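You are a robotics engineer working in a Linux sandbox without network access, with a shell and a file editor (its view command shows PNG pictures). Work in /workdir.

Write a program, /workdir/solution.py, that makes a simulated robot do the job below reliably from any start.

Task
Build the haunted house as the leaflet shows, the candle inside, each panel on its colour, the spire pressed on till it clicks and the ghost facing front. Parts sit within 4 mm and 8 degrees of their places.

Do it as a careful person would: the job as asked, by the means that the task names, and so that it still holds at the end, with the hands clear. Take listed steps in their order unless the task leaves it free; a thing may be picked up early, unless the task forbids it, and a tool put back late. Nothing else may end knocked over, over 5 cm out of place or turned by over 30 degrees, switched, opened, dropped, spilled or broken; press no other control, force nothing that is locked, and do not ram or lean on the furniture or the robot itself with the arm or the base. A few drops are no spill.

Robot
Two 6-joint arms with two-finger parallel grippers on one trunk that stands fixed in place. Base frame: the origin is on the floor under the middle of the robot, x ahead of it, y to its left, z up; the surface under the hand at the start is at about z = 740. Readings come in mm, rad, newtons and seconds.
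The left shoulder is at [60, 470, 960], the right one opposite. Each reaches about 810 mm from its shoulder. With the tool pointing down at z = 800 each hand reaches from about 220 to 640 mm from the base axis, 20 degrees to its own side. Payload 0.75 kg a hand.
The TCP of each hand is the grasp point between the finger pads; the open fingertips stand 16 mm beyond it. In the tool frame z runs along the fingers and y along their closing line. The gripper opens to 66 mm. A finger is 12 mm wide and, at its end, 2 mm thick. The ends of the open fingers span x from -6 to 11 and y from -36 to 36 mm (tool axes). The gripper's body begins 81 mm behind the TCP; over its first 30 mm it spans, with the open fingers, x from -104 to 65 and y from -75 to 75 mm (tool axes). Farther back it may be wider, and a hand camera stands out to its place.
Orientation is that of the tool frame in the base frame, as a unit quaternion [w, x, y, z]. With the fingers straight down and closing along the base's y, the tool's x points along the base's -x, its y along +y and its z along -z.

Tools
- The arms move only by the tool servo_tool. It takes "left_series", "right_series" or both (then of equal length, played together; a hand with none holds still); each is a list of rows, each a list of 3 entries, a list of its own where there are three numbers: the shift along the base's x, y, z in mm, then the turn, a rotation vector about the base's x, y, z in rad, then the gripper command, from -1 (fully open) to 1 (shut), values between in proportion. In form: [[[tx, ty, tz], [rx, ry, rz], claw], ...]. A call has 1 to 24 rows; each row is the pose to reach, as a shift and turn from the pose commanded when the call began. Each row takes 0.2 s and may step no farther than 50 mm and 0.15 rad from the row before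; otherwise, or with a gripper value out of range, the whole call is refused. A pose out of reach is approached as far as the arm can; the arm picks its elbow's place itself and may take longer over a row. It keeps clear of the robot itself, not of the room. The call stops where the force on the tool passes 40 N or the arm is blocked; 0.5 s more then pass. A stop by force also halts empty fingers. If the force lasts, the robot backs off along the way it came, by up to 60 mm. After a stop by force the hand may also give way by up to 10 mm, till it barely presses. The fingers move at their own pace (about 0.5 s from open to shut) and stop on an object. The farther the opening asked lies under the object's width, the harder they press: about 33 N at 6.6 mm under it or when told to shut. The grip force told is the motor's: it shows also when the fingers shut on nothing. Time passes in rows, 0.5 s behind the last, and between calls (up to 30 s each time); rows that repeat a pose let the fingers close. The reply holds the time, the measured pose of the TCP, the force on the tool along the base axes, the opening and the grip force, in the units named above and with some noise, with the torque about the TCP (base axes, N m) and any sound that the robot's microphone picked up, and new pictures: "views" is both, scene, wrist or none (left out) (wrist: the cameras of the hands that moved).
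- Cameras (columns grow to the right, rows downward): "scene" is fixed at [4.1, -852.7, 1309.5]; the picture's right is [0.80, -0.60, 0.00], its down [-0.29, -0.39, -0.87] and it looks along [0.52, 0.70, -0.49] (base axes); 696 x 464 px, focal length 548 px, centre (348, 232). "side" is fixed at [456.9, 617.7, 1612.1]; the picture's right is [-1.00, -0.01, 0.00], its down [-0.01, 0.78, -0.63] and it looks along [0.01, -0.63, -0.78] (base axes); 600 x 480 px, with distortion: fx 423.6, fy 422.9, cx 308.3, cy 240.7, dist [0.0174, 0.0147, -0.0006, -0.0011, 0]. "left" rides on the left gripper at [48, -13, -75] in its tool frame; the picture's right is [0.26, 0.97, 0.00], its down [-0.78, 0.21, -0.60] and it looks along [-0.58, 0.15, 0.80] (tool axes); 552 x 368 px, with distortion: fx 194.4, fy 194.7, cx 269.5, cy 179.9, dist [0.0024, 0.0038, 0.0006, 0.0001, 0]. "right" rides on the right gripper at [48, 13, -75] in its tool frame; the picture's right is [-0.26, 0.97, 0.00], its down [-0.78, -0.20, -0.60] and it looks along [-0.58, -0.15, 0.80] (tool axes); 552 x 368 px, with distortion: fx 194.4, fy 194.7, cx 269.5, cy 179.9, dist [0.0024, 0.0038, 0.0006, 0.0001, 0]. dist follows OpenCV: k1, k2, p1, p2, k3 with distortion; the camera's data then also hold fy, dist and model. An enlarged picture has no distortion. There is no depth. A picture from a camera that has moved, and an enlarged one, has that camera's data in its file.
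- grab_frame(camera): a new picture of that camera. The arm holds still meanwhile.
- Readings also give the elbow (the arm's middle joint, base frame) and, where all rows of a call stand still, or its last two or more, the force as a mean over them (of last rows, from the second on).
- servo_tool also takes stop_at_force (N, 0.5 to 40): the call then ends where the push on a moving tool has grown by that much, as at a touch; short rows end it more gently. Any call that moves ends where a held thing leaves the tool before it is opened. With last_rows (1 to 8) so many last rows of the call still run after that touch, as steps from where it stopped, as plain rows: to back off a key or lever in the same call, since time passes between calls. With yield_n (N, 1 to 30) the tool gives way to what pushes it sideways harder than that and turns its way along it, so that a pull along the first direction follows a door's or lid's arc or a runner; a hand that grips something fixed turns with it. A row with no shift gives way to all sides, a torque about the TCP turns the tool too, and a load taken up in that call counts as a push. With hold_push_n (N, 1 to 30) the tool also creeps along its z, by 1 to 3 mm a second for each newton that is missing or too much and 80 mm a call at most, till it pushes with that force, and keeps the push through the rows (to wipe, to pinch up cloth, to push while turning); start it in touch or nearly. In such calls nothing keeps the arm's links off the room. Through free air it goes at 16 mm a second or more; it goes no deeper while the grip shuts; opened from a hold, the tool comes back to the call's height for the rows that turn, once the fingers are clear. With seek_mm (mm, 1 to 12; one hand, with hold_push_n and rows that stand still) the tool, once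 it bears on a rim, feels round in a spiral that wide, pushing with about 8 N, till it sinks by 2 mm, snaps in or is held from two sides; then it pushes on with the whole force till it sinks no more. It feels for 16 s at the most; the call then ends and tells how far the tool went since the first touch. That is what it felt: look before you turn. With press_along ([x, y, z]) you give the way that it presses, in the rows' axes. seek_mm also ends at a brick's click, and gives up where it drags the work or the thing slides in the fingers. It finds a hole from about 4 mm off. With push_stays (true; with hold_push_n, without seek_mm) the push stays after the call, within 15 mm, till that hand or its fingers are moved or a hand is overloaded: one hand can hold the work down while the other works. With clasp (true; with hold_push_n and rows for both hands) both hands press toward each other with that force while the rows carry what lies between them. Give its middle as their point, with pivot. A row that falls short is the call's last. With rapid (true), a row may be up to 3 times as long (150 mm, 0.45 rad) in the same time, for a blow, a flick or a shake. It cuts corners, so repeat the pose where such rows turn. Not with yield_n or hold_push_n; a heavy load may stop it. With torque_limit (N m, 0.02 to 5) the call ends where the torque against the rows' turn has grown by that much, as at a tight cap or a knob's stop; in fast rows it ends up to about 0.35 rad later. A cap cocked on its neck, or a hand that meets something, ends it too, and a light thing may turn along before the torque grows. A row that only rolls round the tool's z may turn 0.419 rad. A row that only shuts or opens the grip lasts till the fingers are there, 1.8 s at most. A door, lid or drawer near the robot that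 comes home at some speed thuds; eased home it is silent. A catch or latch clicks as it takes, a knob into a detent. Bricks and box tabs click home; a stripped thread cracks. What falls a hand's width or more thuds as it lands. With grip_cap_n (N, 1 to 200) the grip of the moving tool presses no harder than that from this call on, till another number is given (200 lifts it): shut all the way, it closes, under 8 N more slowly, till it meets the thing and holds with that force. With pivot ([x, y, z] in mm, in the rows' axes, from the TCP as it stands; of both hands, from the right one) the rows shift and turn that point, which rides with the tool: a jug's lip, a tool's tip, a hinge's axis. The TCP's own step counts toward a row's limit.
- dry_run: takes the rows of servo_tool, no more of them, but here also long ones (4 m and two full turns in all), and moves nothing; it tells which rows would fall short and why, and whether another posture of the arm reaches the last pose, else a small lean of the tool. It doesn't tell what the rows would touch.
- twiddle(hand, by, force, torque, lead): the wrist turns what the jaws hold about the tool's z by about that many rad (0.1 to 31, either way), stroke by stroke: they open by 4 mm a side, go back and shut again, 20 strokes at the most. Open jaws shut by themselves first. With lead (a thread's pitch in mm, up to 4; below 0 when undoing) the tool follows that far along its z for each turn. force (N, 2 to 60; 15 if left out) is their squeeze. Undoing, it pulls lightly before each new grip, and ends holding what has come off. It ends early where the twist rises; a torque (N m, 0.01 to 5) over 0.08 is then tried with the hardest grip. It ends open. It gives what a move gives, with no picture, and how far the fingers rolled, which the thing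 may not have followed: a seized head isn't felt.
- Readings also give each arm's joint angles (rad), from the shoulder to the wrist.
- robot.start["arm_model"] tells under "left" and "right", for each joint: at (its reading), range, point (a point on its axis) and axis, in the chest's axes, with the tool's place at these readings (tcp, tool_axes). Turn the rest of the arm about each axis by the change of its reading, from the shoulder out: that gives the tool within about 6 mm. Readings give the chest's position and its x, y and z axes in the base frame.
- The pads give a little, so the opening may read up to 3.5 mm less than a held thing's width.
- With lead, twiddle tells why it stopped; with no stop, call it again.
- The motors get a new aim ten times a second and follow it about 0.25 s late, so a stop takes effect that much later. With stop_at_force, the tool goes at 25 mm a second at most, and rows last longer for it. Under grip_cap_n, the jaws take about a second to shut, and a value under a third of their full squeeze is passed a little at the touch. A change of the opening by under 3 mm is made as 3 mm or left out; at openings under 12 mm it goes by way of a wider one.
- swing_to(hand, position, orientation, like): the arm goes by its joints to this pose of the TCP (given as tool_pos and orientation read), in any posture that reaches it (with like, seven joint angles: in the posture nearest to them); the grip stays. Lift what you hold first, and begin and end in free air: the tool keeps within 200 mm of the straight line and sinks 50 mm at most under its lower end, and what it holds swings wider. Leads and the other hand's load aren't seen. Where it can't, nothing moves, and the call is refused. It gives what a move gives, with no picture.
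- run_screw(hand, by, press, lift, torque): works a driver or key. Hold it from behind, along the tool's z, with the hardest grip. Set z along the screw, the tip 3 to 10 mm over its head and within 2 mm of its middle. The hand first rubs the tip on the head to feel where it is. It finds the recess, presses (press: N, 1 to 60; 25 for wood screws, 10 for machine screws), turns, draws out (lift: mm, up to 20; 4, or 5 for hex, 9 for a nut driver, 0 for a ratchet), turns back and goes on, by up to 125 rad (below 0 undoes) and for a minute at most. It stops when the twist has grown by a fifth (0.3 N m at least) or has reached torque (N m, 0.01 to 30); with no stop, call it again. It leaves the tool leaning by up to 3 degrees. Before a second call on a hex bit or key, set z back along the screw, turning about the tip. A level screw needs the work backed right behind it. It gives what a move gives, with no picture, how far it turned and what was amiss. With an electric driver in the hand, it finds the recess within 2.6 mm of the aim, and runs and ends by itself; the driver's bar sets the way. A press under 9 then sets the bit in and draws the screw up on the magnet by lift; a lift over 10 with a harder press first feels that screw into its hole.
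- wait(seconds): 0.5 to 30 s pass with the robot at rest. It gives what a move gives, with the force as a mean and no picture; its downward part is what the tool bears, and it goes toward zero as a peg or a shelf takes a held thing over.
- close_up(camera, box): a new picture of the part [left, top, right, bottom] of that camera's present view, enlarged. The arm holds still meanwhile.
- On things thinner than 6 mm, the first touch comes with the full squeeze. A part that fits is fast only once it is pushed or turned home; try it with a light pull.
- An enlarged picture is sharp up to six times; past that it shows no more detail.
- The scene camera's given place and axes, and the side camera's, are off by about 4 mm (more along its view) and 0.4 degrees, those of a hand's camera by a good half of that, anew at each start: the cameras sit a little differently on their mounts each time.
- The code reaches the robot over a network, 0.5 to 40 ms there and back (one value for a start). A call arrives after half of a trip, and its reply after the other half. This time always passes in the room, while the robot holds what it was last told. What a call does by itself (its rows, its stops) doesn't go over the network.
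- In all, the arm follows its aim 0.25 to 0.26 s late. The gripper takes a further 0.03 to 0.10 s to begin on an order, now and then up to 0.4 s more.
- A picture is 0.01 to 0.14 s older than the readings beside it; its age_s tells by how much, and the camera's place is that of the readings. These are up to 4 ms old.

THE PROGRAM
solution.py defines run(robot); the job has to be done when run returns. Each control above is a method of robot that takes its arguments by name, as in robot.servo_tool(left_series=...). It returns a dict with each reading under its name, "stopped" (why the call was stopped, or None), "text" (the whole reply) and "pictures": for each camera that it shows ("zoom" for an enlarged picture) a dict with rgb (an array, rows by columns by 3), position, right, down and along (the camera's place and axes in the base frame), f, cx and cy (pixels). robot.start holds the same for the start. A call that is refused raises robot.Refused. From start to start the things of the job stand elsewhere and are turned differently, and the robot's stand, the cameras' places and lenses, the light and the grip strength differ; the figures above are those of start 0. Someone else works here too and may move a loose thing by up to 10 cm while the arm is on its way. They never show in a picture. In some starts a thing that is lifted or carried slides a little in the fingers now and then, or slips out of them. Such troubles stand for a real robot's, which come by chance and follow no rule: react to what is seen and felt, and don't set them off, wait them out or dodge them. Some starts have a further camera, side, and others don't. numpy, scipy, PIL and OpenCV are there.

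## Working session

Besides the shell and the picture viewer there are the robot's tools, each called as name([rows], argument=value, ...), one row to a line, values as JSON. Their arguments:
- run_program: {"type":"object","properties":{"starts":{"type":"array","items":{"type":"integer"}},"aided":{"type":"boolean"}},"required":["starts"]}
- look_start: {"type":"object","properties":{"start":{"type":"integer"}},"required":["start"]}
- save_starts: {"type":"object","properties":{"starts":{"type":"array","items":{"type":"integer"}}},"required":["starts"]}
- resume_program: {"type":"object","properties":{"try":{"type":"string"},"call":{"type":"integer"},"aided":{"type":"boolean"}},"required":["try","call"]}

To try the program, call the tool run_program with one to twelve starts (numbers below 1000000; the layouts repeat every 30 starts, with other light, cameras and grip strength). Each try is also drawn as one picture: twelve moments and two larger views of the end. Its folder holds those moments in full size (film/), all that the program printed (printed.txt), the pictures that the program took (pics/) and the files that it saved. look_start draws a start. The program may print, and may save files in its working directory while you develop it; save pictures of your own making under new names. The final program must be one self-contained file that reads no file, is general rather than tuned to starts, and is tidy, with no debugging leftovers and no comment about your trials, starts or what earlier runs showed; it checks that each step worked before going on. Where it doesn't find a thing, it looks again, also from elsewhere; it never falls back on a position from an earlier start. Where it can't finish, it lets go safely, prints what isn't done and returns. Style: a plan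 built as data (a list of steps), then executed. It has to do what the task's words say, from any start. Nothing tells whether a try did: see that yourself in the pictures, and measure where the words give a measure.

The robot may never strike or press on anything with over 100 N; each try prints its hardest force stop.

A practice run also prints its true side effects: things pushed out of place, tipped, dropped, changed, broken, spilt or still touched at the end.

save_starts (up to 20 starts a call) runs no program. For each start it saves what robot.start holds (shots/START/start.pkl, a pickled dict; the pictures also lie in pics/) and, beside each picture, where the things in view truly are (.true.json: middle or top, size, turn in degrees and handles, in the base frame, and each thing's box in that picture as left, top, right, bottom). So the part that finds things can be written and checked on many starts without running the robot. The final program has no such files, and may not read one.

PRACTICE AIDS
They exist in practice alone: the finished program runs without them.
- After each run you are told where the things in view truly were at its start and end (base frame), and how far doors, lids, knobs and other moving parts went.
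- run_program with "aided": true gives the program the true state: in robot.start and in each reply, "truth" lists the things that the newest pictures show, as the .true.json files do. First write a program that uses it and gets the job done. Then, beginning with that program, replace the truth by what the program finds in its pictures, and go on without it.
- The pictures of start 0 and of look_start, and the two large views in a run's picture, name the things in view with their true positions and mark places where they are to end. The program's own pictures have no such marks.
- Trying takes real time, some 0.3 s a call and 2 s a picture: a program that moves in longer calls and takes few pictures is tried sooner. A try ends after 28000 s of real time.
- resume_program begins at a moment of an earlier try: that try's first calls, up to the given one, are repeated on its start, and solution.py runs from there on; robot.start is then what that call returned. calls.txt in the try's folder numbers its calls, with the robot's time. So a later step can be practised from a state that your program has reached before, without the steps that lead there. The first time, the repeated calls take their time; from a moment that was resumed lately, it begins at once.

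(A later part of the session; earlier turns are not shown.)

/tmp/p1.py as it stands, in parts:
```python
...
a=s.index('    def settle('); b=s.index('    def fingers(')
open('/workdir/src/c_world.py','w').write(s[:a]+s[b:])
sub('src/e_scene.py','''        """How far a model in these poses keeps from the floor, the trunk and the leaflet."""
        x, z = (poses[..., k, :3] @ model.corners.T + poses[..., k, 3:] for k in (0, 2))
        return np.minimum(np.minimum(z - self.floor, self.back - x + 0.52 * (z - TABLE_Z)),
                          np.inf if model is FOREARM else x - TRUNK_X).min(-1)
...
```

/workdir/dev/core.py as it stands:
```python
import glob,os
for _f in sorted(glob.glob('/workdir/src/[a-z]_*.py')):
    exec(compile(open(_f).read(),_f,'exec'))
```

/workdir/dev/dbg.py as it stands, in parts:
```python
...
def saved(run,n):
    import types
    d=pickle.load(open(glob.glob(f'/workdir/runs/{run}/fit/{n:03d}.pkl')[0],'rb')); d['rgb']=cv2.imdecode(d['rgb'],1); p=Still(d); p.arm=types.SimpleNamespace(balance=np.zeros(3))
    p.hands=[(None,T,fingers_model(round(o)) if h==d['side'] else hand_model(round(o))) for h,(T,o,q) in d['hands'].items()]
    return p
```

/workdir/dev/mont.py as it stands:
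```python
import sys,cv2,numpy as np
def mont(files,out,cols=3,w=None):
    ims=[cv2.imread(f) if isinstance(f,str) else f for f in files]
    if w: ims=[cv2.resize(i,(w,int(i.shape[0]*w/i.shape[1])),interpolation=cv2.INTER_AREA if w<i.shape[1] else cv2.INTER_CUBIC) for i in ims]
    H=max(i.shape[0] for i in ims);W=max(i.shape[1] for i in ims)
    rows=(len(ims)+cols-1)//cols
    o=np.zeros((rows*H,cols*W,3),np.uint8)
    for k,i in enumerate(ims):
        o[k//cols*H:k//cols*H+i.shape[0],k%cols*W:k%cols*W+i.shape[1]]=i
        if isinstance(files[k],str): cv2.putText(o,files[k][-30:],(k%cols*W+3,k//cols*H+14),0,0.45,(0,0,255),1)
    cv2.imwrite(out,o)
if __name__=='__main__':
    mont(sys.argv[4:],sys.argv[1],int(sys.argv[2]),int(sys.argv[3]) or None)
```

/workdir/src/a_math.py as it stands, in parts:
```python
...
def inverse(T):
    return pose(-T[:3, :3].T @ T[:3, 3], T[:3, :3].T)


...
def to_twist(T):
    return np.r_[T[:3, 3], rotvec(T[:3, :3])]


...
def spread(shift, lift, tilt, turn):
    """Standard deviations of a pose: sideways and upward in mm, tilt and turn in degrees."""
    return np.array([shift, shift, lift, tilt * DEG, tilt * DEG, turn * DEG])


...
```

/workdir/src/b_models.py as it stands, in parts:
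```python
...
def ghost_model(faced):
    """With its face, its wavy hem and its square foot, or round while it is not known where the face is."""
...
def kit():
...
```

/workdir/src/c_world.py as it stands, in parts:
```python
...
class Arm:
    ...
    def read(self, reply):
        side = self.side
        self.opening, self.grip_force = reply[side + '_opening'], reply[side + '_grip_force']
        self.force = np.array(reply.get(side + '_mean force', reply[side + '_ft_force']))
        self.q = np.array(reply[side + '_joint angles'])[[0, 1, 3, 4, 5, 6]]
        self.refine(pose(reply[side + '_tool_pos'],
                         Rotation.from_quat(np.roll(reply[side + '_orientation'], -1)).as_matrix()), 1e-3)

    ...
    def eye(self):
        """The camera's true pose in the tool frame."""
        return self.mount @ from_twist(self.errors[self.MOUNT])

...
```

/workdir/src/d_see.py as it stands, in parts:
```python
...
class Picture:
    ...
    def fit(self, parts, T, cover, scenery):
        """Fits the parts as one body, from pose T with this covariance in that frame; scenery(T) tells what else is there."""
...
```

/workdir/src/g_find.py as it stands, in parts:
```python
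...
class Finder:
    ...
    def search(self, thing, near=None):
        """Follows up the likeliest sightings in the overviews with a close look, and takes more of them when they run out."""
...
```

```bash
cd /workdir && python dev/mont.py /tmp/m.png 2 800 runs/026_start117/fit/226.jpg runs/026_start109/fit/220.jpg runs/026_start115/fit/281.jpg runs/026_start118/fit/257.jpg
```

```text
(no output)
```

View /tmp/m.png

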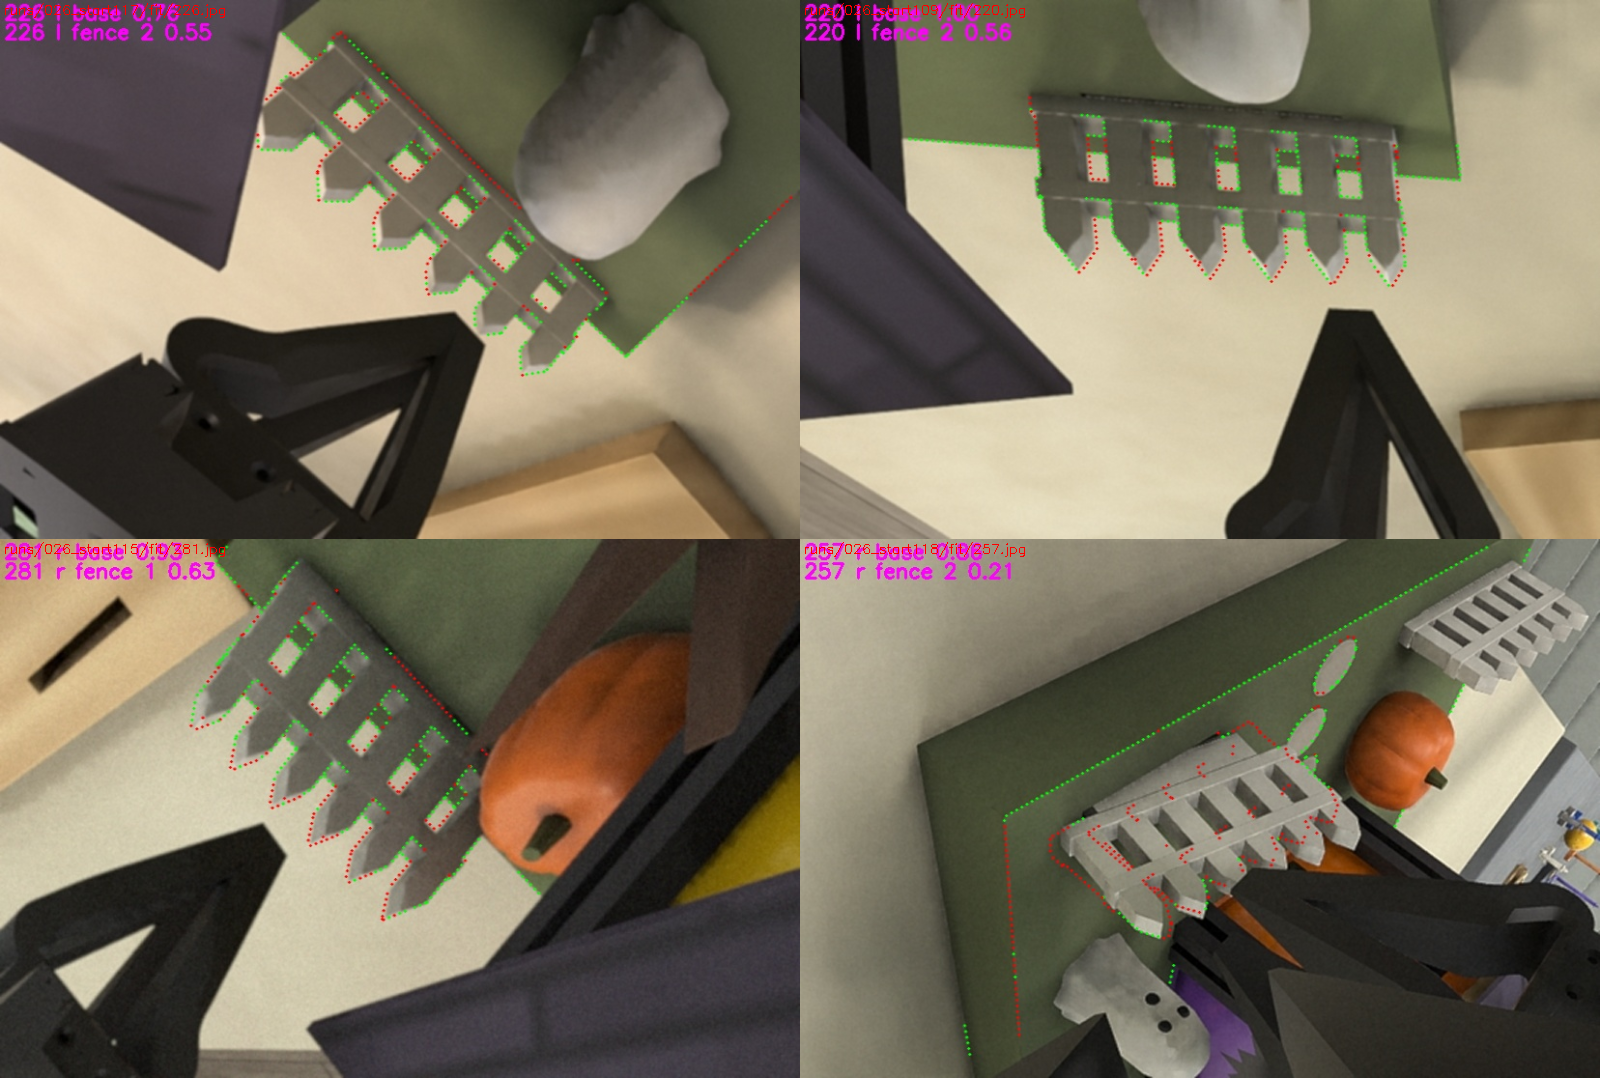

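```bash
cd /workdir/dev && cat > t66.py <<'E'
from dbg import *
import re,sys
K=kit(); K['ghost']=ghost_model(True)
def test(run,n,name,doubt,scales):
    p=saved(run,n); d=p.d; T0=d['things'][name]
    others=[(None,T,K[k]) for k,T in d['things'].items() if k!=name]+p.hands
    out=[]
    for s in scales:
        C=np.diag((doubt*s)**2+spread(1.5,1.5,1.5,2)**2)
        f=p.fit([(np.eye(4),K[name])],T0,C,lambda T:others); out.append((f,to_twist(inverse(T0)@f.pose)*[1,1,1,57,57,57]))
    return out
if __name__=='__main__':
  D=spread(1,1,1.5,1)
  for run in sorted(glob.glob('/workdir/runs/'+sys.argv[1])):
    ls=open(run+'/log.txt').read().split('\n'); run=run.split('/')[-1]
    for i,l in enumerate(ls):
        m=re.search(r'PLACED (.*?) \[',l)
        if m and 'INSPECT' not in ' '.join(ls[max(0,i-22):i]):
            name=m[1]
            for k in ls[max(0,i-4):i]:
                f=re.search(r' p(\d+) . (.*?) sh ([\d.]+) n (\d+)',k)
                if f and f[2]==name and float(f[3])<0.85 and int(f[4])>0:
                    o=test(run,int(f[1]),name,D,(0,3,7))
                    best=max(o,key=lambda e:e[0].share)
                    if best[0].share>o[0][0].share+0.05: print(run,f[1],name,f[3],' | '.join('%.2f %d %s'%(a.share,a.count,b.round(0)) for a,b in o))
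E
python t66.py '02[56]_*' 2>&1 | cut -c1-220
```

```text
025_start100 195 pumpkin 0.80 0.80 51 [ 0.  0. -0.  1.  0.  0.] | 0.78 50 [-1.  0. -1.  1.  0.  0.] | 0.92 49 [-0. -0. -1.  1.  2. -2.]
025_start102 176 pumpkin 0.62 0.65 86 [-1.  1. -0. -0.  1. -0.] | 0.72 96 [-0.  1.  1. -2.  2.  2.] | 0.65 89 [ 0.  2.  1. -2.  1.  2.]
025_start103 111 yellow panel 0.61 0.61 84 [ 0. -0.  0.  0.  0.  0.] | 0.61 84 [-0.  0.  0.  1.  0.  0.] | 0.95 51 [ 0. -0. -1.  2. -0.  0.]
025_start103 225 fence 2 0.78 0.76 195 [-1. -2. -1. -1. -0.  0.] | 0.85 204 [-2. -3. -2. -0.  0. -0.] | 0.83 205 [-2. -4. -2. -0.  0. -0.]
025_start91 173 pumpkin 0.63 0.63 87 [ 0. -1.  0.  1.  0. -0.] | 0.68 95 [ 0. -1.  0.  2.  2. -0.] | 0.69 94 [ 0. -1.  1.  2.  2. -1.]
025_start94 202 pumpkin 0.75 0.74 100 [-0. -1.  0.  1.  0. -0.] | 0.81 114 [-1. -0.  0.  3.  2. -1.] | 0.78 106 [-1. -0.  1.  3.  2. -2.]
025_start94 203 pumpkin 0.78 0.70 73 [-1.  0.  0. -0. -1. -0.] | 0.73 74 [-0. -0.  0. -1. -4. -0.] | 0.77 79 [-0. -0.  0. -1. -4. -3.]
025_start98 180 ghost 0.68 0.69 80 [-0.  1. -0. -1.  0. -0.] | 0.75 105 [-0.  0.  0. -2.  0.  0.] | 0.73 78 [-0.  0.  1. -3.  0.  1.]
025_start98 216 fence 2 0.72 0.67 268 [ 0. -1. -0.  0.  1. -1.] | 0.70 271 [ 0. -1. -1.  0.  1. -1.] | 0.72 285 [-0. -1. -1.  0.  1. -1.]
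026_start109 179 ghost 0.65 0.64 64 [ 0.  0. -0. -1.  0.  0.] | 0.69 69 [ 0. -1. -0. -3.  0. -0.] | 0.73 69 [ 0. -2. -0. -4.  0.  1.]
026_start109 220 fence 2 0.56 0.61 251 [-0. -1. -1.  0.  0. -0.] | 0.69 285 [-1. -3. -2.  0.  1. -1.] | 0.71 305 [-1. -3. -2. -1.  1. -2.]
026_start111 186 pumpkin 0.81 0.73 77 [-0. -0.  1.  0. -0.  0.] | 0.72 79 [-1.  0.  1.  1. -1.  0.] | 0.79 85 [-1.  0.  1.  1. -1. -0.]
026_start111 197 ghost 0.83 0.79 119 [-0.  0.  1.  0. -1.  0.] | 0.83 116 [-0. -0.  1.  0. -1. -0.] | 0.85 120 [-1. -0.  2.  0. -2. -0.]
026_start112 177 pumpkin 0.77 0.75 104 [-0.  0.  0. -1. -1.  0.] | 0.80 117 [-1.  0.  1. -1. -1.  1.] | 0.82 120 [-1.  1.  1. -1. -1.  1.]
026_start112 238 fence 1 0.76 0.89 56 [ 1.  0.  0.  0.  0. -0.] | 0.92 60 [ 1.  0.  0.  0. -0.  0.] | 0.95 53 [ 1.  0.  0.  0.  0. -0.]
026_start113 112 green panel 0.28 0.28 59 [ 0. -2.  0. -1.  0.  0.] | 0.48 35 [-0.  0.  0.  0. -0.  0.] | 0.34 57 [-0. -2.  3. -1.  2.  0.]
026_start115 124 orange panel 0.53 0.50 79 [-0.  0.  1.  1.  0. -0.] | 0.51 79 [0. 1. 2. 3. 0. 0.] | 0.61 85 [ 0.  2.  3.  4.  0. -0.]
026_start115 134 purple panel 0.83 0.79 63 [ 0.  0.  0.  0. -0. -0.] | 0.91 70 [ 0. -0.  1.  0. -0. -0.] | 0.79 73 [ 1. -2.  5.  1. -1. -1.]
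026_start115 281 fence 1 0.63 0.62 256 [-0.  1.  0.  0.  0.  0.] | 0.68 243 [-0.  1. -0.  0.  0.  0.] | 0.75 290 [-1.  3. -1.  1.  1.  1.]
026_start118 86 post 3 0.84 0.83 80 [0. 0. 0. 0. 0. 0.] | 0.90 80 [0. 0. 0. 0. 0. 0.] | 0.89 74 [-1. -0.  0. -0.  0.  0.]
026_start118 110 yellow panel 0.40 0.43 74 [-0.  0.  0.  0.  0.  0.] | 0.43 74 [-0.  0.  1.  1. -0.  0.] | 0.95 53 [ 0. -0. -1.  1. -0. -0.]
026_start118 186 pumpkin 0.79 0.74 94 [ 0. -0.  0.  1.  0. -0.] | 0.77 98 [ 0. -1.  0.  1.  0. -0.] | 0.81 105 [ 0. -1.  1.  3.  0.  3.]
026_start118 257 fence 2 0.21 0.27 41 [ 0.  1.  2. -1.  2.  1.] | 0.60 134 [-4.  1.  4. -4.  8.  1.] | 0.96 190 [-4.  2.  7.  0. 12.  1.]
026_start119 187 pumpkin 0.71 0.69 72 [-1.  0.  1. -0. -0.  0.] | 0.71 77 [ 0. -0.  0. -1. -4.  1.] | 0.74 79 [ 1. -0.  0. -1. -4.  3.]
026_start119 215 ghost 0.83 0.72 57 [-0. -0. -1.  0. -0.  0.] | 0.88 73 [ 0. -0. -0.  0. -3. -1.] | 0.76 78 [ 2. -0. -1.  0. -2.  0.]
026_start119 231 tree 0.54 0.52 50 [-0.  1.  1. -0. -0. -1.] | 0.61 46 [-1.  1.  2. -0. -3. -0.] | 0.66 44 [ 2.  1.  1. -0. -2. -0.]
026_start124 273 fence 1 0.73 0.74 60 [0. 0. 1. 0. 0. 0.] | 0.84 69 [0. 0. 1. 0. 0. 0.] | 0.89 61 [1. 1. 0. 0. 1. 1.]
```

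```bash
cd /workdir && awk '/===== install spire/,/===== install pumpkin/' runs/026_start112/log.txt | cut -c1-170 | grep -v 'rack sh' | head -90; for r in 106 108 109 111 113; do awk '/===== install spire/,/===== install pumpkin/' runs/026_start$r/log.txt | grep -E ' at |press|PLACED|SOUND' | cut -c1-150; done
```

```text
1098 ===== install spire 497 cpu 65
1099 route spire 3.8 [('right', array([344.,  31., 948.]))]
1112   p151 r spire sh 0.93 n 63 su 1 [ 0.  -1.2 -0.3 -0.  -0.1  0. ]
1115   p152 r spire sh 0.93 n 76 su 0 [ 0.   0.3 -0.2  0.1 -0.1 -0.1]
1117   p153 r spire sh 1.00 n 77 su 0 [-0.1  0.2 -0.2 -0.1  0.1 -0.2]
1119 reach miss [1.6 1.3 0.4] [ 0.1  0.5 -0.1]
1121 grip 23.0 [ 1.6  0.   0.4 -0.  -0.1  0. ]
1125 lifted [-0.4  0.1 30.2] [ 0.  -0.1 -2.6]
1125   p154 r spire sh 1.00 n 48 su 0 [-0.   0.1  0.6  0.2  0.7 -0.1]
1147   p155 l base sh 0.00 n 0 su 0 [0. 0. 0. 0. 0. 0.]
1147   p155 l base sh 0.00 n 0 su 0 [0. 0. 0. 0. 0. 0.]
1147   p155 l roof sh 0.93 n 191 su 9 [ 1.   0.6 -0.6 -0.5  0.1  0.2]
1147   p155 l ceiling sh 1.00 n 22 su 1 [-0.5  0.1  0.3 -0.1 -0.  -0. ]
1147   p155 l spire sh 0.95 n 63 su 0 [-0.7  0.3  0.4  0.2 -0.  -0.1]
1148   p156 r base sh 1.00 n 52 su 0 [-0.  -0.   0.1  0.  -0.  -0. ]
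1148   p156 r roof sh 0.98 n 177 su 2 [-0.2 -0.3  0.5  0.2 -0.1  0.1]
1148   p156 r ceiling sh 0.00 n 0 su 0 [0. 0. 0. 0. 0. 0.]
1148   p156 r spire sh 0.93 n 47 su 0 [-0.   0.  -0.2  0.1 -0.1 -0. ]
1150 miss 16 [ -0.   -0.3 -17. ] [ 0.1  0.2 -0. ]
1153   p157 l base sh 0.00 n 0 su 0 [0. 0. 0. 0. 0. 0.]
1153   p157 l base sh 0.00 n 0 su 0 [0. 0. 0. 0. 0. 0.]
1153   p157 l roof sh 0.90 n 166 su 5 [ 0.4  0.1 -0.1 -0.4  0.   0.1]
1153   p157 l ceiling sh 0.95 n 21 su 0 [-0.1  0.   0.  -0.  -0.   0. ]
1153   p157 l spire sh 0.93 n 58 su 0 [ 0.2  0.   0.3 -0.   0.2 -0.2]
1154   p158 r base sh 1.00 n 54 su 0 [ 0.1  0.   0.1  0.  -0.  -0.1]
1154   p158 r roof sh 0.97 n 172 su 2 [-0.1 -0.1  0.5  0.1 -0.1  0.1]
1154   p158 r ceiling sh 0.00 n 0 su 0 [0. 0. 0. 0. 0. 0.]
1154   p158 r spire sh 0.95 n 45 su 0 [-0.2 -0.  -0.3  0.  -0.1 -0. ]
1154 miss 10 [ 0.5 -0.2 -9.4] [-0.1 -0.1  0.1]
1156 miss 6 [ 0.6 -0.8 -6.3] [-0.2 -0.2 -0.1]
1157 miss 3 [ 0.3 -0.5 -3.5] [-0.2 -0.1 -0.1]
1160    at 0 left [0.2 0.  2.2] [0.9 1.8 2.4]
1163 press 12 [344.9  30.5 969.7] [ 0.9  3.6 13.5] False
1166 press 15 [344.3  29.5 966.9] [ 2.1  4.2 17.4] False
1171 press 18 [344.3  29.1 966.8] [ 4.4  8.8 25.1] False
1175 press 21 [344.4  29.  966.7] [ 4.2  9.4 28.4] False
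1179 press 24 [344.3  28.7 966.7] [ 2.4  5.6 28.4] False
1184 press 27 [344.4  29.  966.6] [ 3.8  8.9 33.8] False
1191   STOP right stopped in row 6 (right hand): the force on the tool passed its limit at 40 N (the readings are from after the stop); the commanded pose is now the meas
1191 press 30 [344.1  29.4 966.7] [ 4.4  8.7 35.4] False
1201   p159 l base sh 0.00 n 0 su 0 [0. 0. 0. 0. 0. 0.]
1201   p159 l base sh 0.00 n 0 su 0 [0. 0. 0. 0. 0. 0.]
1201   p159 l spire sh 0.99 n 96 su 2 [-0.1  0.3  2.   0.5 -0.2 -0.1]
1202   p160 r base sh 1.00 n 104 su 0 [-0.1  0.2  0.   0.   0.  -0.1]
1202   p160 r spire sh 0.97 n 86 su 0 [ 0.4 -0.1  0.  -0.3  0.1 -0. ]
1204 route spire 2.3 [('left', array([344.,  31., 948.]))]
1221   p161 l base sh 0.00 n 0 su 0 [0. 0. 0. 0. 0. 0.]
1221   p161 l base sh 0.00 n 0 su 0 [0. 0. 0. 0. 0. 0.]
1221   p161 l spire sh 0.94 n 89 su 1 [ 0.2  1.  -0.1 -0.1  0.1  0.1]
1226   p162 l base sh 0.00 n 0 su 0 [0. 0. 0. 0. 0. 0.]
1226   p162 l base sh 0.00 n 0 su 0 [0. 0. 0. 0. 0. 0.]
1226   p162 l spire sh 0.96 n 92 su 0 [ 0.  -0.  -0.2 -0.   0.2 -0.2]
1229 reach miss [ 0.7  1.4 -0. ] [-0.7 -0.   0.3]
1233 grip 23.0 [ 0.7  0.  -0.   0.  -0.2 -0. ]
1236 press 12 [336.9  29.6 963.6] [ 0.1 -0.6 12.1] False
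1241 press 15 [337.1  29.9 958.1] [ 1.  -2.5 12.9] False
1247 press 18 [337.5  29.7 956.8] [ 0.1 -3.6 21.1] False
1251 press 21 [337.7  29.8 956.6] [-0.7 -3.5 26.4] False
1257   SOUND heard: snap
1257 press 24 [338.   29.5 956.2] [-2.2 -2.  29.6] True
1266   p163 r base sh 1.00 n 178 su 0 [-0.4 -0.  -0.1  0.   0.   0. ]
1266   p163 r spire sh 0.00 n 0 su 0 [0. 0. 0. 0. 0. 0.]
1266   p164 l base sh 0.00 n 0 su 0 [0. 0. 0. 0. 0. 0.]
1266   p164 l base sh 0.00 n 0 su 0 [0. 0. 0. 0. 0. 0.]
1267   p164 l spire sh 0.98 n 76 su 0 [-0.1  0.7 -0.7 -0.4  0.4 -0.2]
1267 PLACED spire [ 0.3 -0.4 -1.2  0.2 -0.2  0.3]
1267 ===== install pumpkin 558 cpu 71
1431    at 0 left [-0.5 -0.8  1.9] [0.8 1.1 2.9]
1433 press 12 [410.2  50.7 969.4] [ 2.7  2.3 13.2] False
1436   SOUND heard: snap
1436 press 15 [409.   49.5 965.4] [ 4.9  4.  17.1] True
1446 PLACED spire [ 0.5 -0.2 -0.4 -0.4  0.1  0.1]
1247    at 0 left [ 0.4 -0.   1.9] [0.7 0.5 2.7]
1253 press 12 [395.5  25.2 970.7] [ 0.2  0.6 14.2] False
1259   SOUND heard: snap
1259 press 15 [395.2  24.8 968. ] [ 1.9  3.5 15.6] True
1272 PLACED spire [-0.   0.1 -0.2 -0.2 -0.   0.1]
1148    at 0 left [0.  0.2 1.4] [0.1 1.8 2.4]
1153 press 12 [380.5  12.4 967.6] [ 0.3  0.7 15.6] False
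1159   SOUND heard: snap
1159 press 15 [380.7  12.3 966.7] [ 0.8  0.6 17.3] True
1169 PLACED spire [ 0.6 -0.6 -0.1  0.1  0.  -0.1]
1286    at 0 left [0.1 0.2 1.9] [0.3 1.3 3.2]
1290 press 12 [415.7  32.2 964.9] [ 1.1  0.2 13.4] False
1296   SOUND heard: snap
1296 press 15 [416.2  32.3 963.2] [ 0.5 -0.7 17.9] True
1308 PLACED spire [ 0.8 -0.1 -0.2 -0.2  0.3  0.3]
1194    at 0 left [0.4 0.3 2. ] [0.1 1.2 2.5]
1198 press 12 [380.2  61.  970.7] [ 2.3  2.1 14.8] False
1203   SOUND heard: snap
1203 press 15 [379.5  59.  967.6] [ 3.1  3.1 16. ] True
1213 PLACED spire [ 0.1 -0.2 -0.8 -0.3  0.   0.1]
```

```bash
cd /workdir && awk '/===== install ghost/,/===== install tree/' runs/026_start115/log.txt | cut -c1-150 | grep -v -E 'rack sh|base sh' | head -120
```

```text
1406 ===== install ghost 626 cpu 91
1414   p190 r ghost sh 0.96 n 58 su 0 [-0.4  0.   0.  -0.  -0.   0.1]
1425   p191 r ghost sh 0.64 n 40 su 0 [ 0.7  0.2 -0.2  0.   0.  -0.1]
1438   p192 r ghost sh 0.87 n 69 su 1 [-0.6 -0.1  0.3  0.  -0.1 -0.3]
1438 route ghost 2.9 [('right', array([249.,  47., 772.]))]
1455   p193 r ghost sh 0.83 n 30 su 0 [-0.1 -0.1  0.1  0.  -0.   0.1]
1457   p194 r ghost sh 0.80 n 36 su 0 [-0.  -0.1  0.3  0.  -0.  -0. ]
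1459   p195 r ghost sh 0.99 n 44 su 0 [ 0.1 -0.2  0.4  0.  -0.  -0.1]
1461 reach miss [-1.2  0.3  2.5] [ 0.2  0.3 -0.1]
1464   p196 r ghost sh 0.90 n 39 su 0 [ 0.3 -0.1  0.4 -0.  -0.  -0. ]
1467 reach miss [-0.4 -0.4  0.7] [-0.1  0.2  0.2]
1469 grip 26.4 [-0.4 -0.   0.7  0.  -0.2 -0. ]
1472 lifted [-0.8 -0.  29.1] [-0.5  0.1 -2.5]
1473   p197 r ghost sh 1.00 n 17 su 0 [-0.   0.3  0.3  0.9 -0.1  0. ]
1473   p197 r ghost sh 1.00 n 18 su 0 [ 0.2  1.  -0.1  2.  -0.6  0.1]
1473   p197 r ghost sh 1.00 n 16 su 0 [ 0.4  1.4 -0.4  2.8 -0.9  0.1]
1495   p198 l ghost sh 0.00 n 0 su 0 [0. 0. 0. 0. 0. 0.]
1495   p198 l ghost sh 0.00 n 0 su 0 [0. 0. 0. 0. 0. 0.]
1495   p198 l ghost sh 0.00 n 0 su 0 [0. 0. 0. 0. 0. 0.]
1504   p199 l ghost sh 0.00 n 0 su 0 [0. 0. 0. 0. 0. 0.]
1504   p199 l ghost sh 0.00 n 0 su 0 [0. 0. 0. 0. 0. 0.]
1504   p199 l ghost sh 0.00 n 0 su 0 [0. 0. 0. 0. 0. 0.]
1525   p200 l ghost sh 0.98 n 9 su 0 [ 0.5 -0.3  0.3  0.1 -0.2 -0.2]
1525   p200 l ghost sh 0.00 n 0 su 0 [0. 0. 0. 0. 0. 0.]
1525   p200 l ghost sh 0.00 n 0 su 0 [0. 0. 0. 0. 0. 0.]
1527 route ghost 2.9 [('right', array([245.,  82., 784.]))]
1552   p201 l ghost sh 0.51 n 11 su 0 [-0.6  0.1 -0.2  0.   0.4 -0. ]
1552   p201 l ghost sh 0.54 n 13 su 0 [-0.7 -0.  -0.6 -0.   0.6 -0.1]
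1552   p201 l ghost sh 0.37 n 13 su 0 [-0.6  0.2 -0.6  0.1  0.4 -0. ]
1553   p202 r ghost sh 0.47 n 8 su 0 [ 0.3  0.2  0.4 -0.1 -0.3 -0. ]
1553   p202 r ghost sh 0.17 n 3 su 0 [ 0.4  0.1 -2.1 -0.   1.4  0. ]
1553   p202 r ghost sh 0.35 n 6 su 1 [-4.8  0.4  6.  -0.5 -0.8 -0.1]
1553 TROUBLE the ghost does not show in the hand
1553 route ghost 2.5 [('right', array([249.,  46., 772.]))]
1581   p203 l ghost sh 0.00 n 0 su 0 [0. 0. 0. 0. 0. 0.]
1581   p203 l ghost sh 0.00 n 0 su 0 [0. 0. 0. 0. 0. 0.]
1581   p203 l ghost sh 0.00 n 0 su 0 [0. 0. 0. 0. 0. 0.]
1589   p204 l ghost sh 0.00 n 0 su 0 [0. 0. 0. 0. 0. 0.]
1589   p204 l ghost sh 0.00 n 0 su 0 [0. 0. 0. 0. 0. 0.]
1589   p204 l ghost sh 0.00 n 0 su 0 [0. 0. 0. 0. 0. 0.]
1608   p205 l ghost sh 0.95 n 8 su 0 [ 0.9 -0.4  0.2 -0.  -0.1 -0.2]
1608   p205 l ghost sh 0.94 n 9 su 0 [ 1.2 -0.2  0.3 -0.  -0.1 -0.3]
1608   p205 l ghost sh 0.97 n 9 su 0 [ 1.4 -1.2 -0.2 -0.4  0.2 -1.8]
1610 route ghost 2.9 [('right', array([245.,  82., 784.]))]
1641   p206 l ghost sh 1.00 n 17 su 0 [-0.  -0.1 -0.6  0.1  0.5 -0. ]
1641   p206 l ghost sh 1.00 n 17 su 0 [-0.1 -0.1 -0.6  0.   1.  -0. ]
1641   p206 l ghost sh 1.00 n 16 su 0 [-0.3 -0.2 -0.6 -0.1  1.4 -0.1]
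1642   p207 r ghost sh 0.56 n 10 su 0 [ 0.1  0.1  0.3 -0.1 -0.1  0. ]
1642   p207 r ghost sh 0.53 n 8 su 0 [ 0.3  0.   0.1 -0.1 -0.5 -0. ]
1642   p207 r ghost sh 0.19 n 3 su 1 [-4.2  0.3  3.8 -0.3 -3.6 -0.1]
1642 TROUBLE the ghost does not show in the hand
1642 route ghost 2.5 [('right', array([249.,  46., 772.]))]
1666   p208 l ghost sh 0.00 n 0 su 0 [0. 0. 0. 0. 0. 0.]
1666   p208 l ghost sh 0.00 n 0 su 0 [0. 0. 0. 0. 0. 0.]
1666   p208 l ghost sh 0.00 n 0 su 0 [0. 0. 0. 0. 0. 0.]
1673   p209 l ghost sh 0.00 n 0 su 0 [0. 0. 0. 0. 0. 0.]
1673   p209 l ghost sh 0.00 n 0 su 0 [0. 0. 0. 0. 0. 0.]
1673   p209 l ghost sh 0.00 n 0 su 0 [0. 0. 0. 0. 0. 0.]
1689   p210 l ghost sh 0.00 n 0 su 0 [0. 0. 0. 0. 0. 0.]
1689   p210 l ghost sh 0.87 n 10 su 0 [ 1.4  0.3  0.9  1.7 -3.2 -0.4]
1689   p210 l ghost sh 0.00 n 0 su 0 [0. 0. 0. 0. 0. 0.]
1691 route ghost 2.9 [('right', array([245.,  82., 784.]))]
1724   p211 l ghost sh 0.53 n 11 su 0 [ 0.4 -0.2 -0.1  0.1  0.6 -0. ]
1724   p211 l ghost sh 0.44 n 8 su 0 [ 0.3 -0.1 -0.2  0.1  1.  -0. ]
1724   p211 l ghost sh 0.38 n 9 su 0 [ 0.3 -0.  -0.7  0.1  1.2 -0.1]
1724   p212 r ghost sh 0.37 n 7 su 0 [ 0.6  0.2  0.2 -0.1 -0.1  0. ]
1724   p212 r ghost sh 0.38 n 6 su 3 [-3.7  0.3  3.6 -0.2 -3.3 -0. ]
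1724   p212 r ghost sh 0.33 n 6 su 1 [  3.7   0.4   8.1  -0.3 -11.2  -0. ]
1724 TROUBLE the ghost does not show in the hand
1725 route ghost 2.5 [('right', array([249.,  46., 772.]))]
1749   p213 l ghost sh 0.00 n 0 su 0 [0. 0. 0. 0. 0. 0.]
1749   p213 l ghost sh 0.00 n 0 su 0 [0. 0. 0. 0. 0. 0.]
1749   p213 l ghost sh 0.00 n 0 su 0 [0. 0. 0. 0. 0. 0.]
1758   p214 l ghost sh 0.00 n 0 su 0 [0. 0. 0. 0. 0. 0.]
1758   p214 l ghost sh 1.00 n 12 su 0 [ 0.7 -0.8  0.1  0.8  0.  -0.1]
1758   p214 l ghost sh 0.00 n 0 su 0 [0. 0. 0. 0. 0. 0.]
1772   p215 l ghost sh 0.00 n 0 su 0 [0. 0. 0. 0. 0. 0.]
1772   p215 l ghost sh 0.00 n 0 su 0 [0. 0. 0. 0. 0. 0.]
1772   p215 l ghost sh 0.00 n 0 su 0 [0. 0. 0. 0. 0. 0.]
1773 route ghost 2.9 [('right', array([245.,  82., 784.]))]
1807   p216 l ghost sh 1.00 n 17 su 0 [ 0.4 -0.1  0.1  0.1  0.3 -0. ]
1807   p216 l ghost sh 1.00 n 17 su 0 [ 0.3 -0.   0.2  0.1  0.6 -0. ]
1807   p216 l ghost sh 1.00 n 17 su 0 [ 0.3 -0.1  0.4 -0.   0.6 -0. ]
1807   p217 r ghost sh 0.63 n 12 su 0 [ 0.7  0.2  0.1 -0.1 -0.1  0. ]
1807   p217 r ghost sh 0.47 n 7 su 0 [ 1.2  0.1  0.1 -0.1 -0.9  0. ]
1807   p217 r ghost sh 0.63 n 12 su 0 [ 0.9 -0.1  0.7 -0.1 -0.2 -0.2]
1807 TROUBLE the ghost does not show in the hand
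1808 route ghost 2.5 [('right', array([249.,  46., 772.]))]
1830   p218 l ghost sh 0.00 n 0 su 0 [0. 0. 0. 0. 0. 0.]
1830   p218 l ghost sh 0.00 n 0 su 0 [0. 0. 0. 0. 0. 0.]
1830   p218 l ghost sh 0.00 n 0 su 0 [0. 0. 0. 0. 0. 0.]
1836   p219 l ghost sh 0.00 n 0 su 0 [0. 0. 0. 0. 0. 0.]
1836   p219 l ghost sh 0.00 n 0 su 0 [0. 0. 0. 0. 0. 0.]
1836   p219 l ghost sh 0.00 n 0 su 0 [0. 0. 0. 0. 0. 0.]
1849   p220 l ghost sh 0.00 n 0 su 0 [0. 0. 0. 0. 0. 0.]
1849   p220 l ghost sh 0.00 n 0 su 0 [0. 0. 0. 0. 0. 0.]
1849   p220 l ghost sh 0.00 n 0 su 0 [0. 0. 0. 0. 0. 0.]
1851 route ghost 2.9 [('right', array([245.,  82., 784.]))]
1873   p221 l ghost sh 1.00 n 25 su 0 [ 0.8 -0.2 -0.5 -0.1  0.3 -0.1]
1874   p222 r ghost sh 0.22 n 4 su 0 [ 0.   0.1 -0.1 -0.   0.1  0. ]
1875 miss 16 [ -0.7   0.4 -15.9] [-0.2  0.   0.2]
1876   p223 l ghost sh 0.91 n 21 su 0 [-0.4 -0.  -0.5 -0.   0.3 -0. ]
1877   p224 r ghost sh 0.35 n 7 su 0 [ 0.   0.1 -0.2 -0.   0.2  0. ]
1877 miss 10 [  0.5   0.4 -10.2] [ 0.2 -0.  -0.1]
1877 miss 6 [-0.1 -0.  -7.3] [ 0.   0.1 -0.2]
1879 miss 3 [ 0.6  1.3 -0.9] [ 0.4 -0.3  0. ]
1880    at 0 left [-0.1  0.2  1.4] [ 0.3  5.3 -0.7]
1881    at 0 left [-0.4  0.5  1. ] [ 0.2  2.6 11.4]
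1886   p225 l ghost sh 0.90 n 50 su 0 [-0.   0.4  0.5 -0.3  0.3  0.3]
1887   p226 r ghost sh 0.87 n 34 su 0 [-0.1  0.5  0.6 -0.4 -0.1 -0. ]
1890   p227 l ghost sh 0.69 n 45 su 0 [-0.1  0.5  0.   0.3  0.1  0.1]
1892   p228 l ghost sh 0.56 n 35 su 0 [ 0.   0.2 -0.2 -0.  -0.   0. ]
1893 route ghost 3.0 [('left', array([249.,  46., 772.]))]
1903   p229 l ghost sh 0.93 n 26 su 1 [-0.3 -1.   0.   0.1 -0.   0. ]
1904   p230 l ghost sh 0.89 n 33 su 0 [ 0.3 -0.1  0.2 -0.2 -0.  -0. ]
1905   p231 l ghost sh 0.54 n 15 su 0 [0.  0.  0.1 0.  0.  0. ]
1905   p231 l ghost sh 0.54 n 15 su 0 [ 0.   0.1  0.1  0.   0.  -0. ]
1905   p231 l ghost sh 0.54 n 15 su 0 [ 0.1  0.1  0.1  0.  -0.   0. ]
1907 TROUBLE the ghost is not where it was
1916   p233 l ghost sh 1.00 n 34 su 0 [ 0.1 -0.1  0.1  0.1  0.1 -0. ]
```

```bash
cd /workdir && python dev/mont.py /tmp/m.png 3 560 runs/026_start115/fit/{190,191,192,197,198,199,200,201,202,206,221,225}.jpg
```

```text
(no output)
```

View /tmp/m.png

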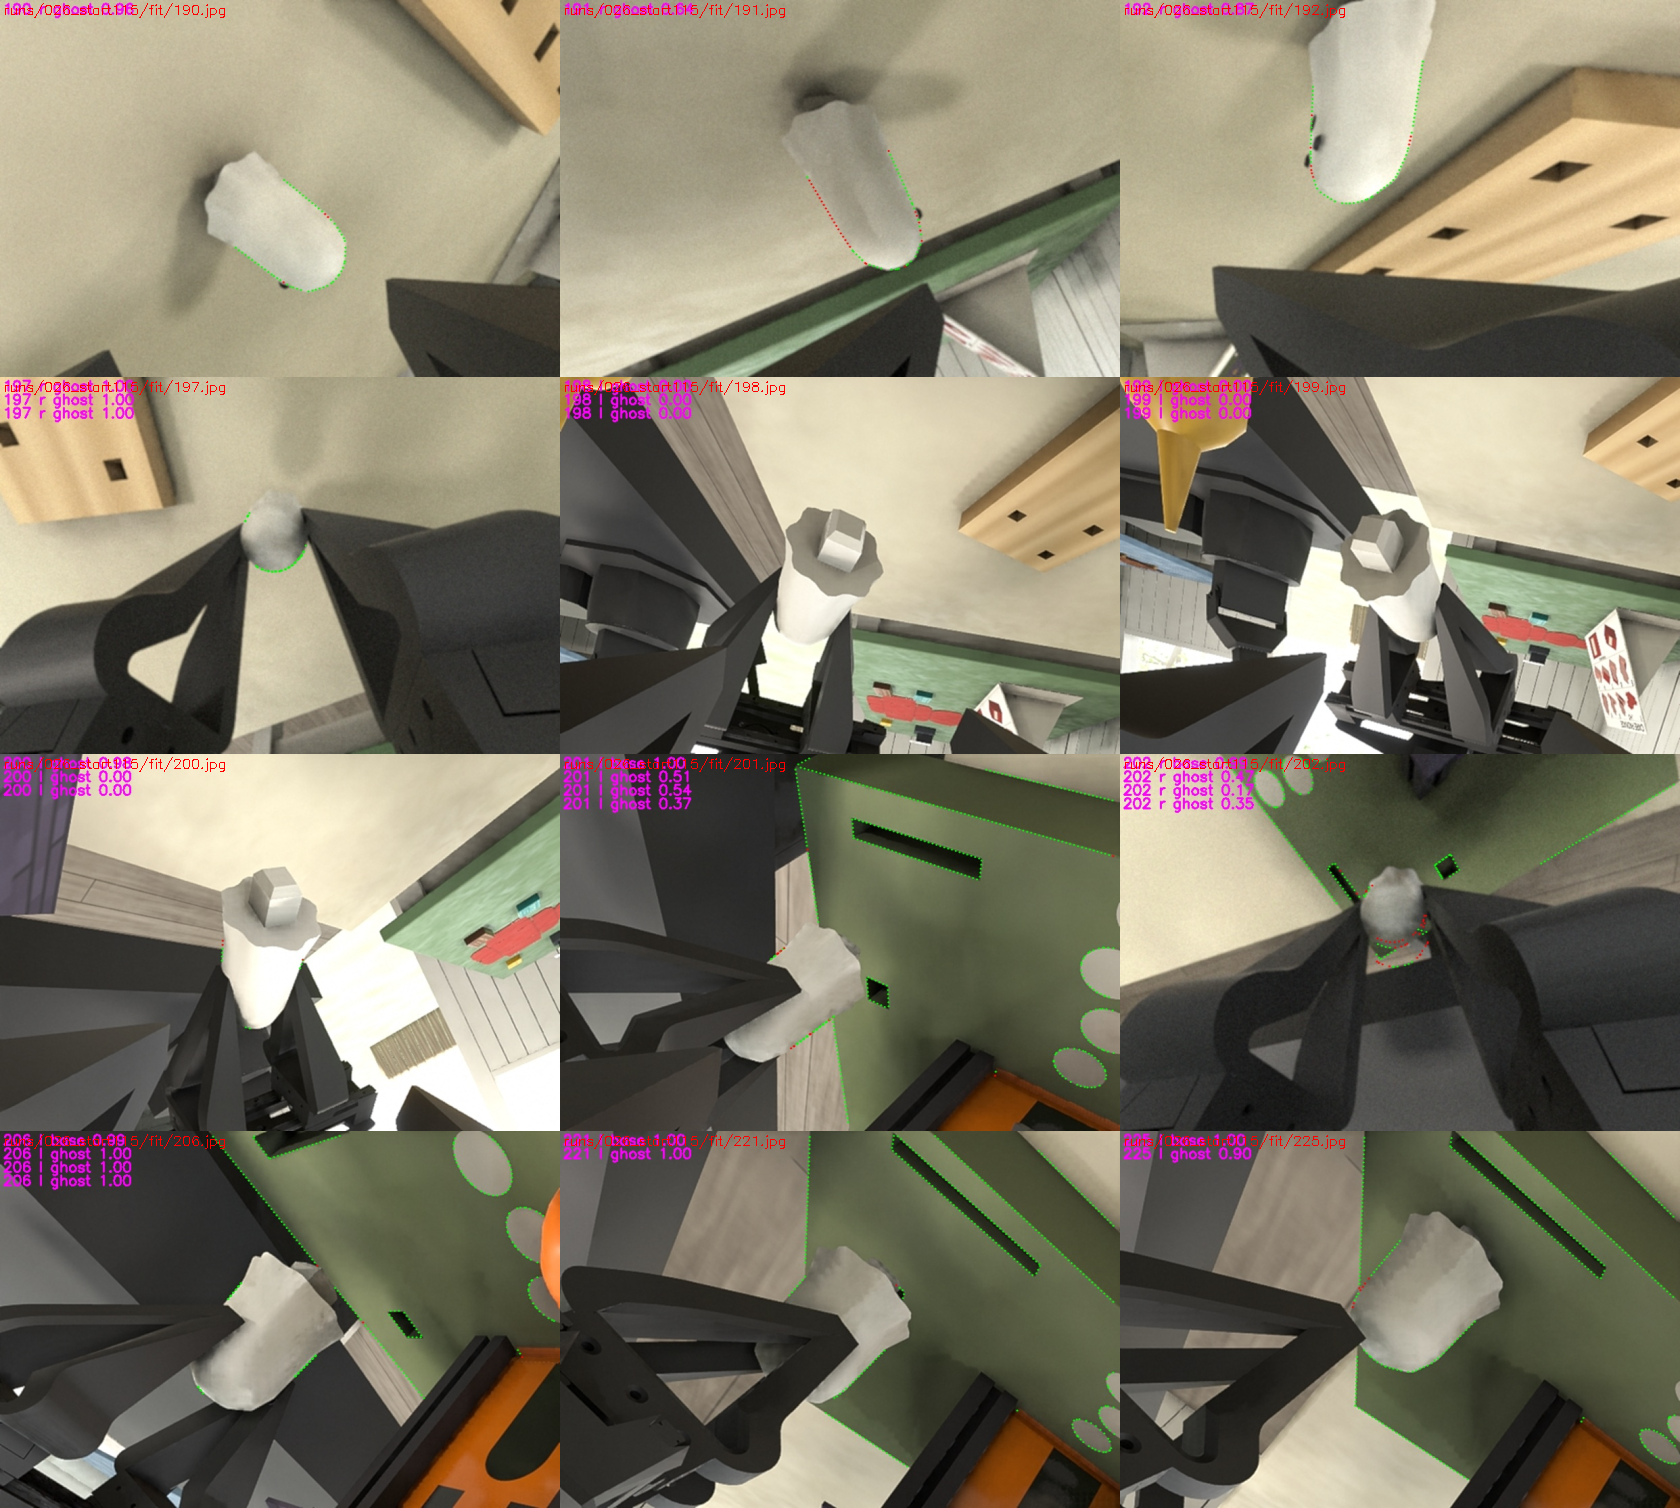

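```bash
cd /workdir && grep -B5 -A3 TROUBLE runs/026_start111/log.txt | cut -c1-140 | head -90; echo; grep -B4 -A1 TROUBLE runs/026_start117/log.txt | cut -c1-140 | head -30;  grep -B7 -A1 TROUBLE runs/026_start124/log.txt | cut -c1-140 | head -30
```

```text
 247 ===== install candle 92 cpu 19
 247 route candle 2.7 [('right', array([538., -27., 758.]))]
 261   p35 r candle sh 0.32 n 30 su 0 [-0.9 -0.7  0.3  0.   0.   0.1]
 261   p35 r candle sh 0.40 n 35 su 1 [-0.4 -1.4  0.8  0.   0.   0. ]
 262   p35 r candle sh 0.44 n 37 su 1 [-0.2 -1.8  1.2  0.1  0.  -0.2]
 262 TROUBLE the candle is not where it was
 276   p36 l candle sh 0.95 n 84 su 1 [-0.9  1.1 -0.  -0.   0.1  0.4]
 276 route candle 2.9 [('left', array([538., -27., 758.]))]
 282   p37 l candle sh 0.87 n 67 su 1 [ 0.4 -0.1  0.8 -0.  -0.   0.4]
--
1308 ===== install pumpkin 548 cpu 69
1309 route pumpkin 2.9 [('right', array([348., 114., 772.]))]
1325   p166 r pumpkin sh 0.53 n 56 su 1 [-0.5  0.5 -0.6  0.   0.   0. ]
1325   p166 r pumpkin sh 0.53 n 56 su 1 [-0.5  0.6 -0.5 -0.   0.  -0.1]
1325   p166 r pumpkin sh 0.54 n 55 su 1 [-0.5  0.5 -0.6 -0.   0.   0.3]
1325 TROUBLE the pumpkin is not where it was
1335   p167 r pumpkin sh 0.88 n 76 su 0 [-0.   0.8 -0.1  0.  -0.   0.1]
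1336 route pumpkin 3.4 [('right', array([348., 114., 772.]))]
1347   p168 r pumpkin sh 0.57 n 59 su 2 [-0.5 -0.1 -0.8  0.   0.   0.1]
1349   p169 r pumpkin sh 0.55 n 56 su 1 [-0.1 -0.5 -0.5 -0.   0.  -0.1]
1349   p169 r pumpkin sh 0.57 n 58 su 1 [-0.1 -0.5 -0.6 -0.   0.  -0.1]
1349   p169 r pumpkin sh 0.58 n 60 su 1 [-0.1 -0.6 -0.6 -0.   0.  -0.1]
1353 TROUBLE the pumpkin is not where it was
1360   p170 r pumpkin sh 0.89 n 83 su 0 [ 0.2 -0.3 -0.2 -0.  -0.   0.1]
1361 route pumpkin 3.9 [('right', array([348., 114., 772.]))]
1367   p171 r pumpkin sh 0.80 n 87 su 0 [-0.1 -0.2 -0.3 -0.   0.   0.5]
--
1475 route ghost 0.2 [('right', array([320., -42., 772.]))]
1497   p187 r ghost sh 0.59 n 95 su 1 [ 0.1 -1.   0.3 -0.1  0.   0.5]
1499   p188 r ghost sh 0.52 n 86 su 0 [ 0.  -0.3  0.  -0.2 -0.   0.3]
1499   p188 r ghost sh 0.59 n 91 su 0 [ 0.1 -0.2  0.1 -0.2  0.   0.9]
1499   p188 r ghost sh 0.57 n 89 su 0 [ 0.1 -0.3  0.1 -0.3  0.   1.1]
1499 TROUBLE the ghost is not where it was
1508   p189 r ghost sh 0.66 n 56 su 0 [-0.2  0.2  0.3 -0.3  0.   0.1]
1509 route ghost 0.4 [('right', array([320., -42., 772.]))]
1518   p190 r ghost sh 0.68 n 88 su 0 [ 0.1 -0.4  0.2 -0.1  0.1  0.3]
--
1808   p224 r fence 1 sh 0.57 n 51 su 3 [ 0.9  1.   1.4 -0.6  0.  -0.2]
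1808   p224 r fence 1 sh 0.59 n 53 su 1 [ 0.8  0.4  3.   0.1 -0.2 -0.3]
1808   p224 r fence 1 sh 0.81 n 51 su 0 [ 0.7 -0.1  3.7  0.2 -0.1 -0.4]
1810   p225 l base sh 1.00 n 155 su 0 [-0.4 -0.3  0.  -0.  -0.  -0.2]
1810   p225 l fence 1 sh 0.95 n 58 su 1 [-0.4  0.4 -0.1  0.3 -0.   0.3]
1810 TROUBLE the fence 1 has slid in the fingers
1810 route fence 1 1.0 [('left', array([325., 161., 772.]))]
1821   p226 r base sh 0.86 n 337 su 4 [-0.1  0.1  0.4 -0.1 -0.3 -0.2]
1821   p226 r fence 1 sh 0.99 n 85 su 0 [ 0.5 -0.2  0.2 -0.  -0.2 -0.1]

 470 lifted [-0.3 -0.5 30. ] [ 0.7  0.4 -2.6]
 470   p70 r post 3 sh 0.82 n 33 su 0 [-1.2  0.4 -0.1  0.3  0.8 -0.1]
 470   p70 r post 3 sh 0.78 n 34 su 0 [-1.5  0.3  0.   0.3  1.  -0.2]
 470   p70 r post 3 sh 0.93 n 33 su 1 [-20.8   4.9   4.2   3.2  12.2   0.6]
 470 TROUBLE the post 3 has slid in the fingers
 471 route post 3 inf [('left', array([288., 146., 772.]))]
--
 488   p71 l post rack sh 0.94 n 138 su 2 [ 0.1  2.1 -0.2 -0.1  0.   0.1]
 488   p71 l post 3 sh 0.99 n 95 su 15 [ 20.7  -5.3   0.5  -2.7 -11.9   0. ]
 489   p72 r post rack sh 1.00 n 17 su 2 [ 0.9 -0.9 -0.1 -0.  -0.  -0.1]
 489   p72 r post 3 sh 0.65 n 27 su 1 [ 0.4  0.2  0.3 -0.1  0.1 -0.1]
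 489 TROUBLE the post 3 has slid in the fingers
 489 route post 3 0.4 [('right', array([288., 146., 772.]))]
 634    at 0 left [ 0.8  4.5 15.6] [ 4.2  6.7 18.2]
 643 miss 16 [  0.1   1.3 -13.7] [0.1 0.2 0.1]
 646   p82 l base sh 0.99 n 500 su 0 [ 0.1  0.2 -0.1  0.  -0.   0. ]
 646   p82 l post 2 sh 0.81 n 44 su 4 [-0.7 -4.2  1.3 -2.7  0.1  0.2]
 646   p82 l post 2 sh 0.99 n 62 su 2 [-2.1 -9.  -2.7 -8.2  1.8  0.3]
 647   p83 r base sh 0.98 n 175 su 0 [-0.2 -0.2 -0.2 -0.   0.  -0. ]
 647   p83 r post 2 sh 0.73 n 21 su 0 [ 0.1 -0.1 -0.   0.   0.1  0.1]
 647 TROUBLE the post 2 has slid in the fingers
 647 route post 2 0.5 [('right', array([404.,  93., 772.]))]
--
1137   p151 l purple panel sh 1.00 n 67 su 0 [0.  0.1 0.1 0.1 0.  0. ]
1137 PLACED purple panel [-0.  -0.2 -0.4  0.  -0.1  0. ]
1137 ===== install ceiling 492 cpu 68
1137 route ceiling 0.2 [('left', array([346.,  51., 872.]))]
1149   p152 l ceiling sh 0.00 n 1 su 0 [ 0.   0.3 -0.   0.   0.   0. ]
1149   p152 l ceiling sh 0.02 n 7 su 1 [ 2.4 -1.8  0.  -0.  -0.  -0.4]
1149   p152 l ceiling sh 0.14 n 55 su 8 [22.3  1.1 -0.2  0.   0.  -2.1]
1149 TROUBLE the ceiling is not where it was
1154   p153 l ceiling sh 0.00 n 1 su 0 [-0.   0.1 -0.   0.   0.   0. ]
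--
1609   p212 l ghost sh 0.00 n 0 su 0 [0. 0. 0. 0. 0. 0.]
1609   p212 l ghost sh 0.00 n 0 su 0 [0. 0. 0. 0. 0. 0.]
1609   p212 l ghost sh 0.00 n 0 su 0 [0. 0. 0. 0. 0. 0.]
1610   p213 r base sh 0.98 n 92 su 1 [-0.4  0.1 -0.3  0.1  0.1  0.1]
1610   p213 r ghost sh 0.00 n 0 su 0 [0. 0. 0. 0. 0. 0.]
1610   p213 r ghost sh 0.00 n 0 su 0 [0. 0. 0. 0. 0. 0.]
1610   p213 r ghost sh 0.00 n 0 su 0 [0. 0. 0. 0. 0. 0.]
1610 TROUBLE the ghost does not show in the hand
1611 route ghost inf [('left', array([429., 145., 772.]))]
--
```

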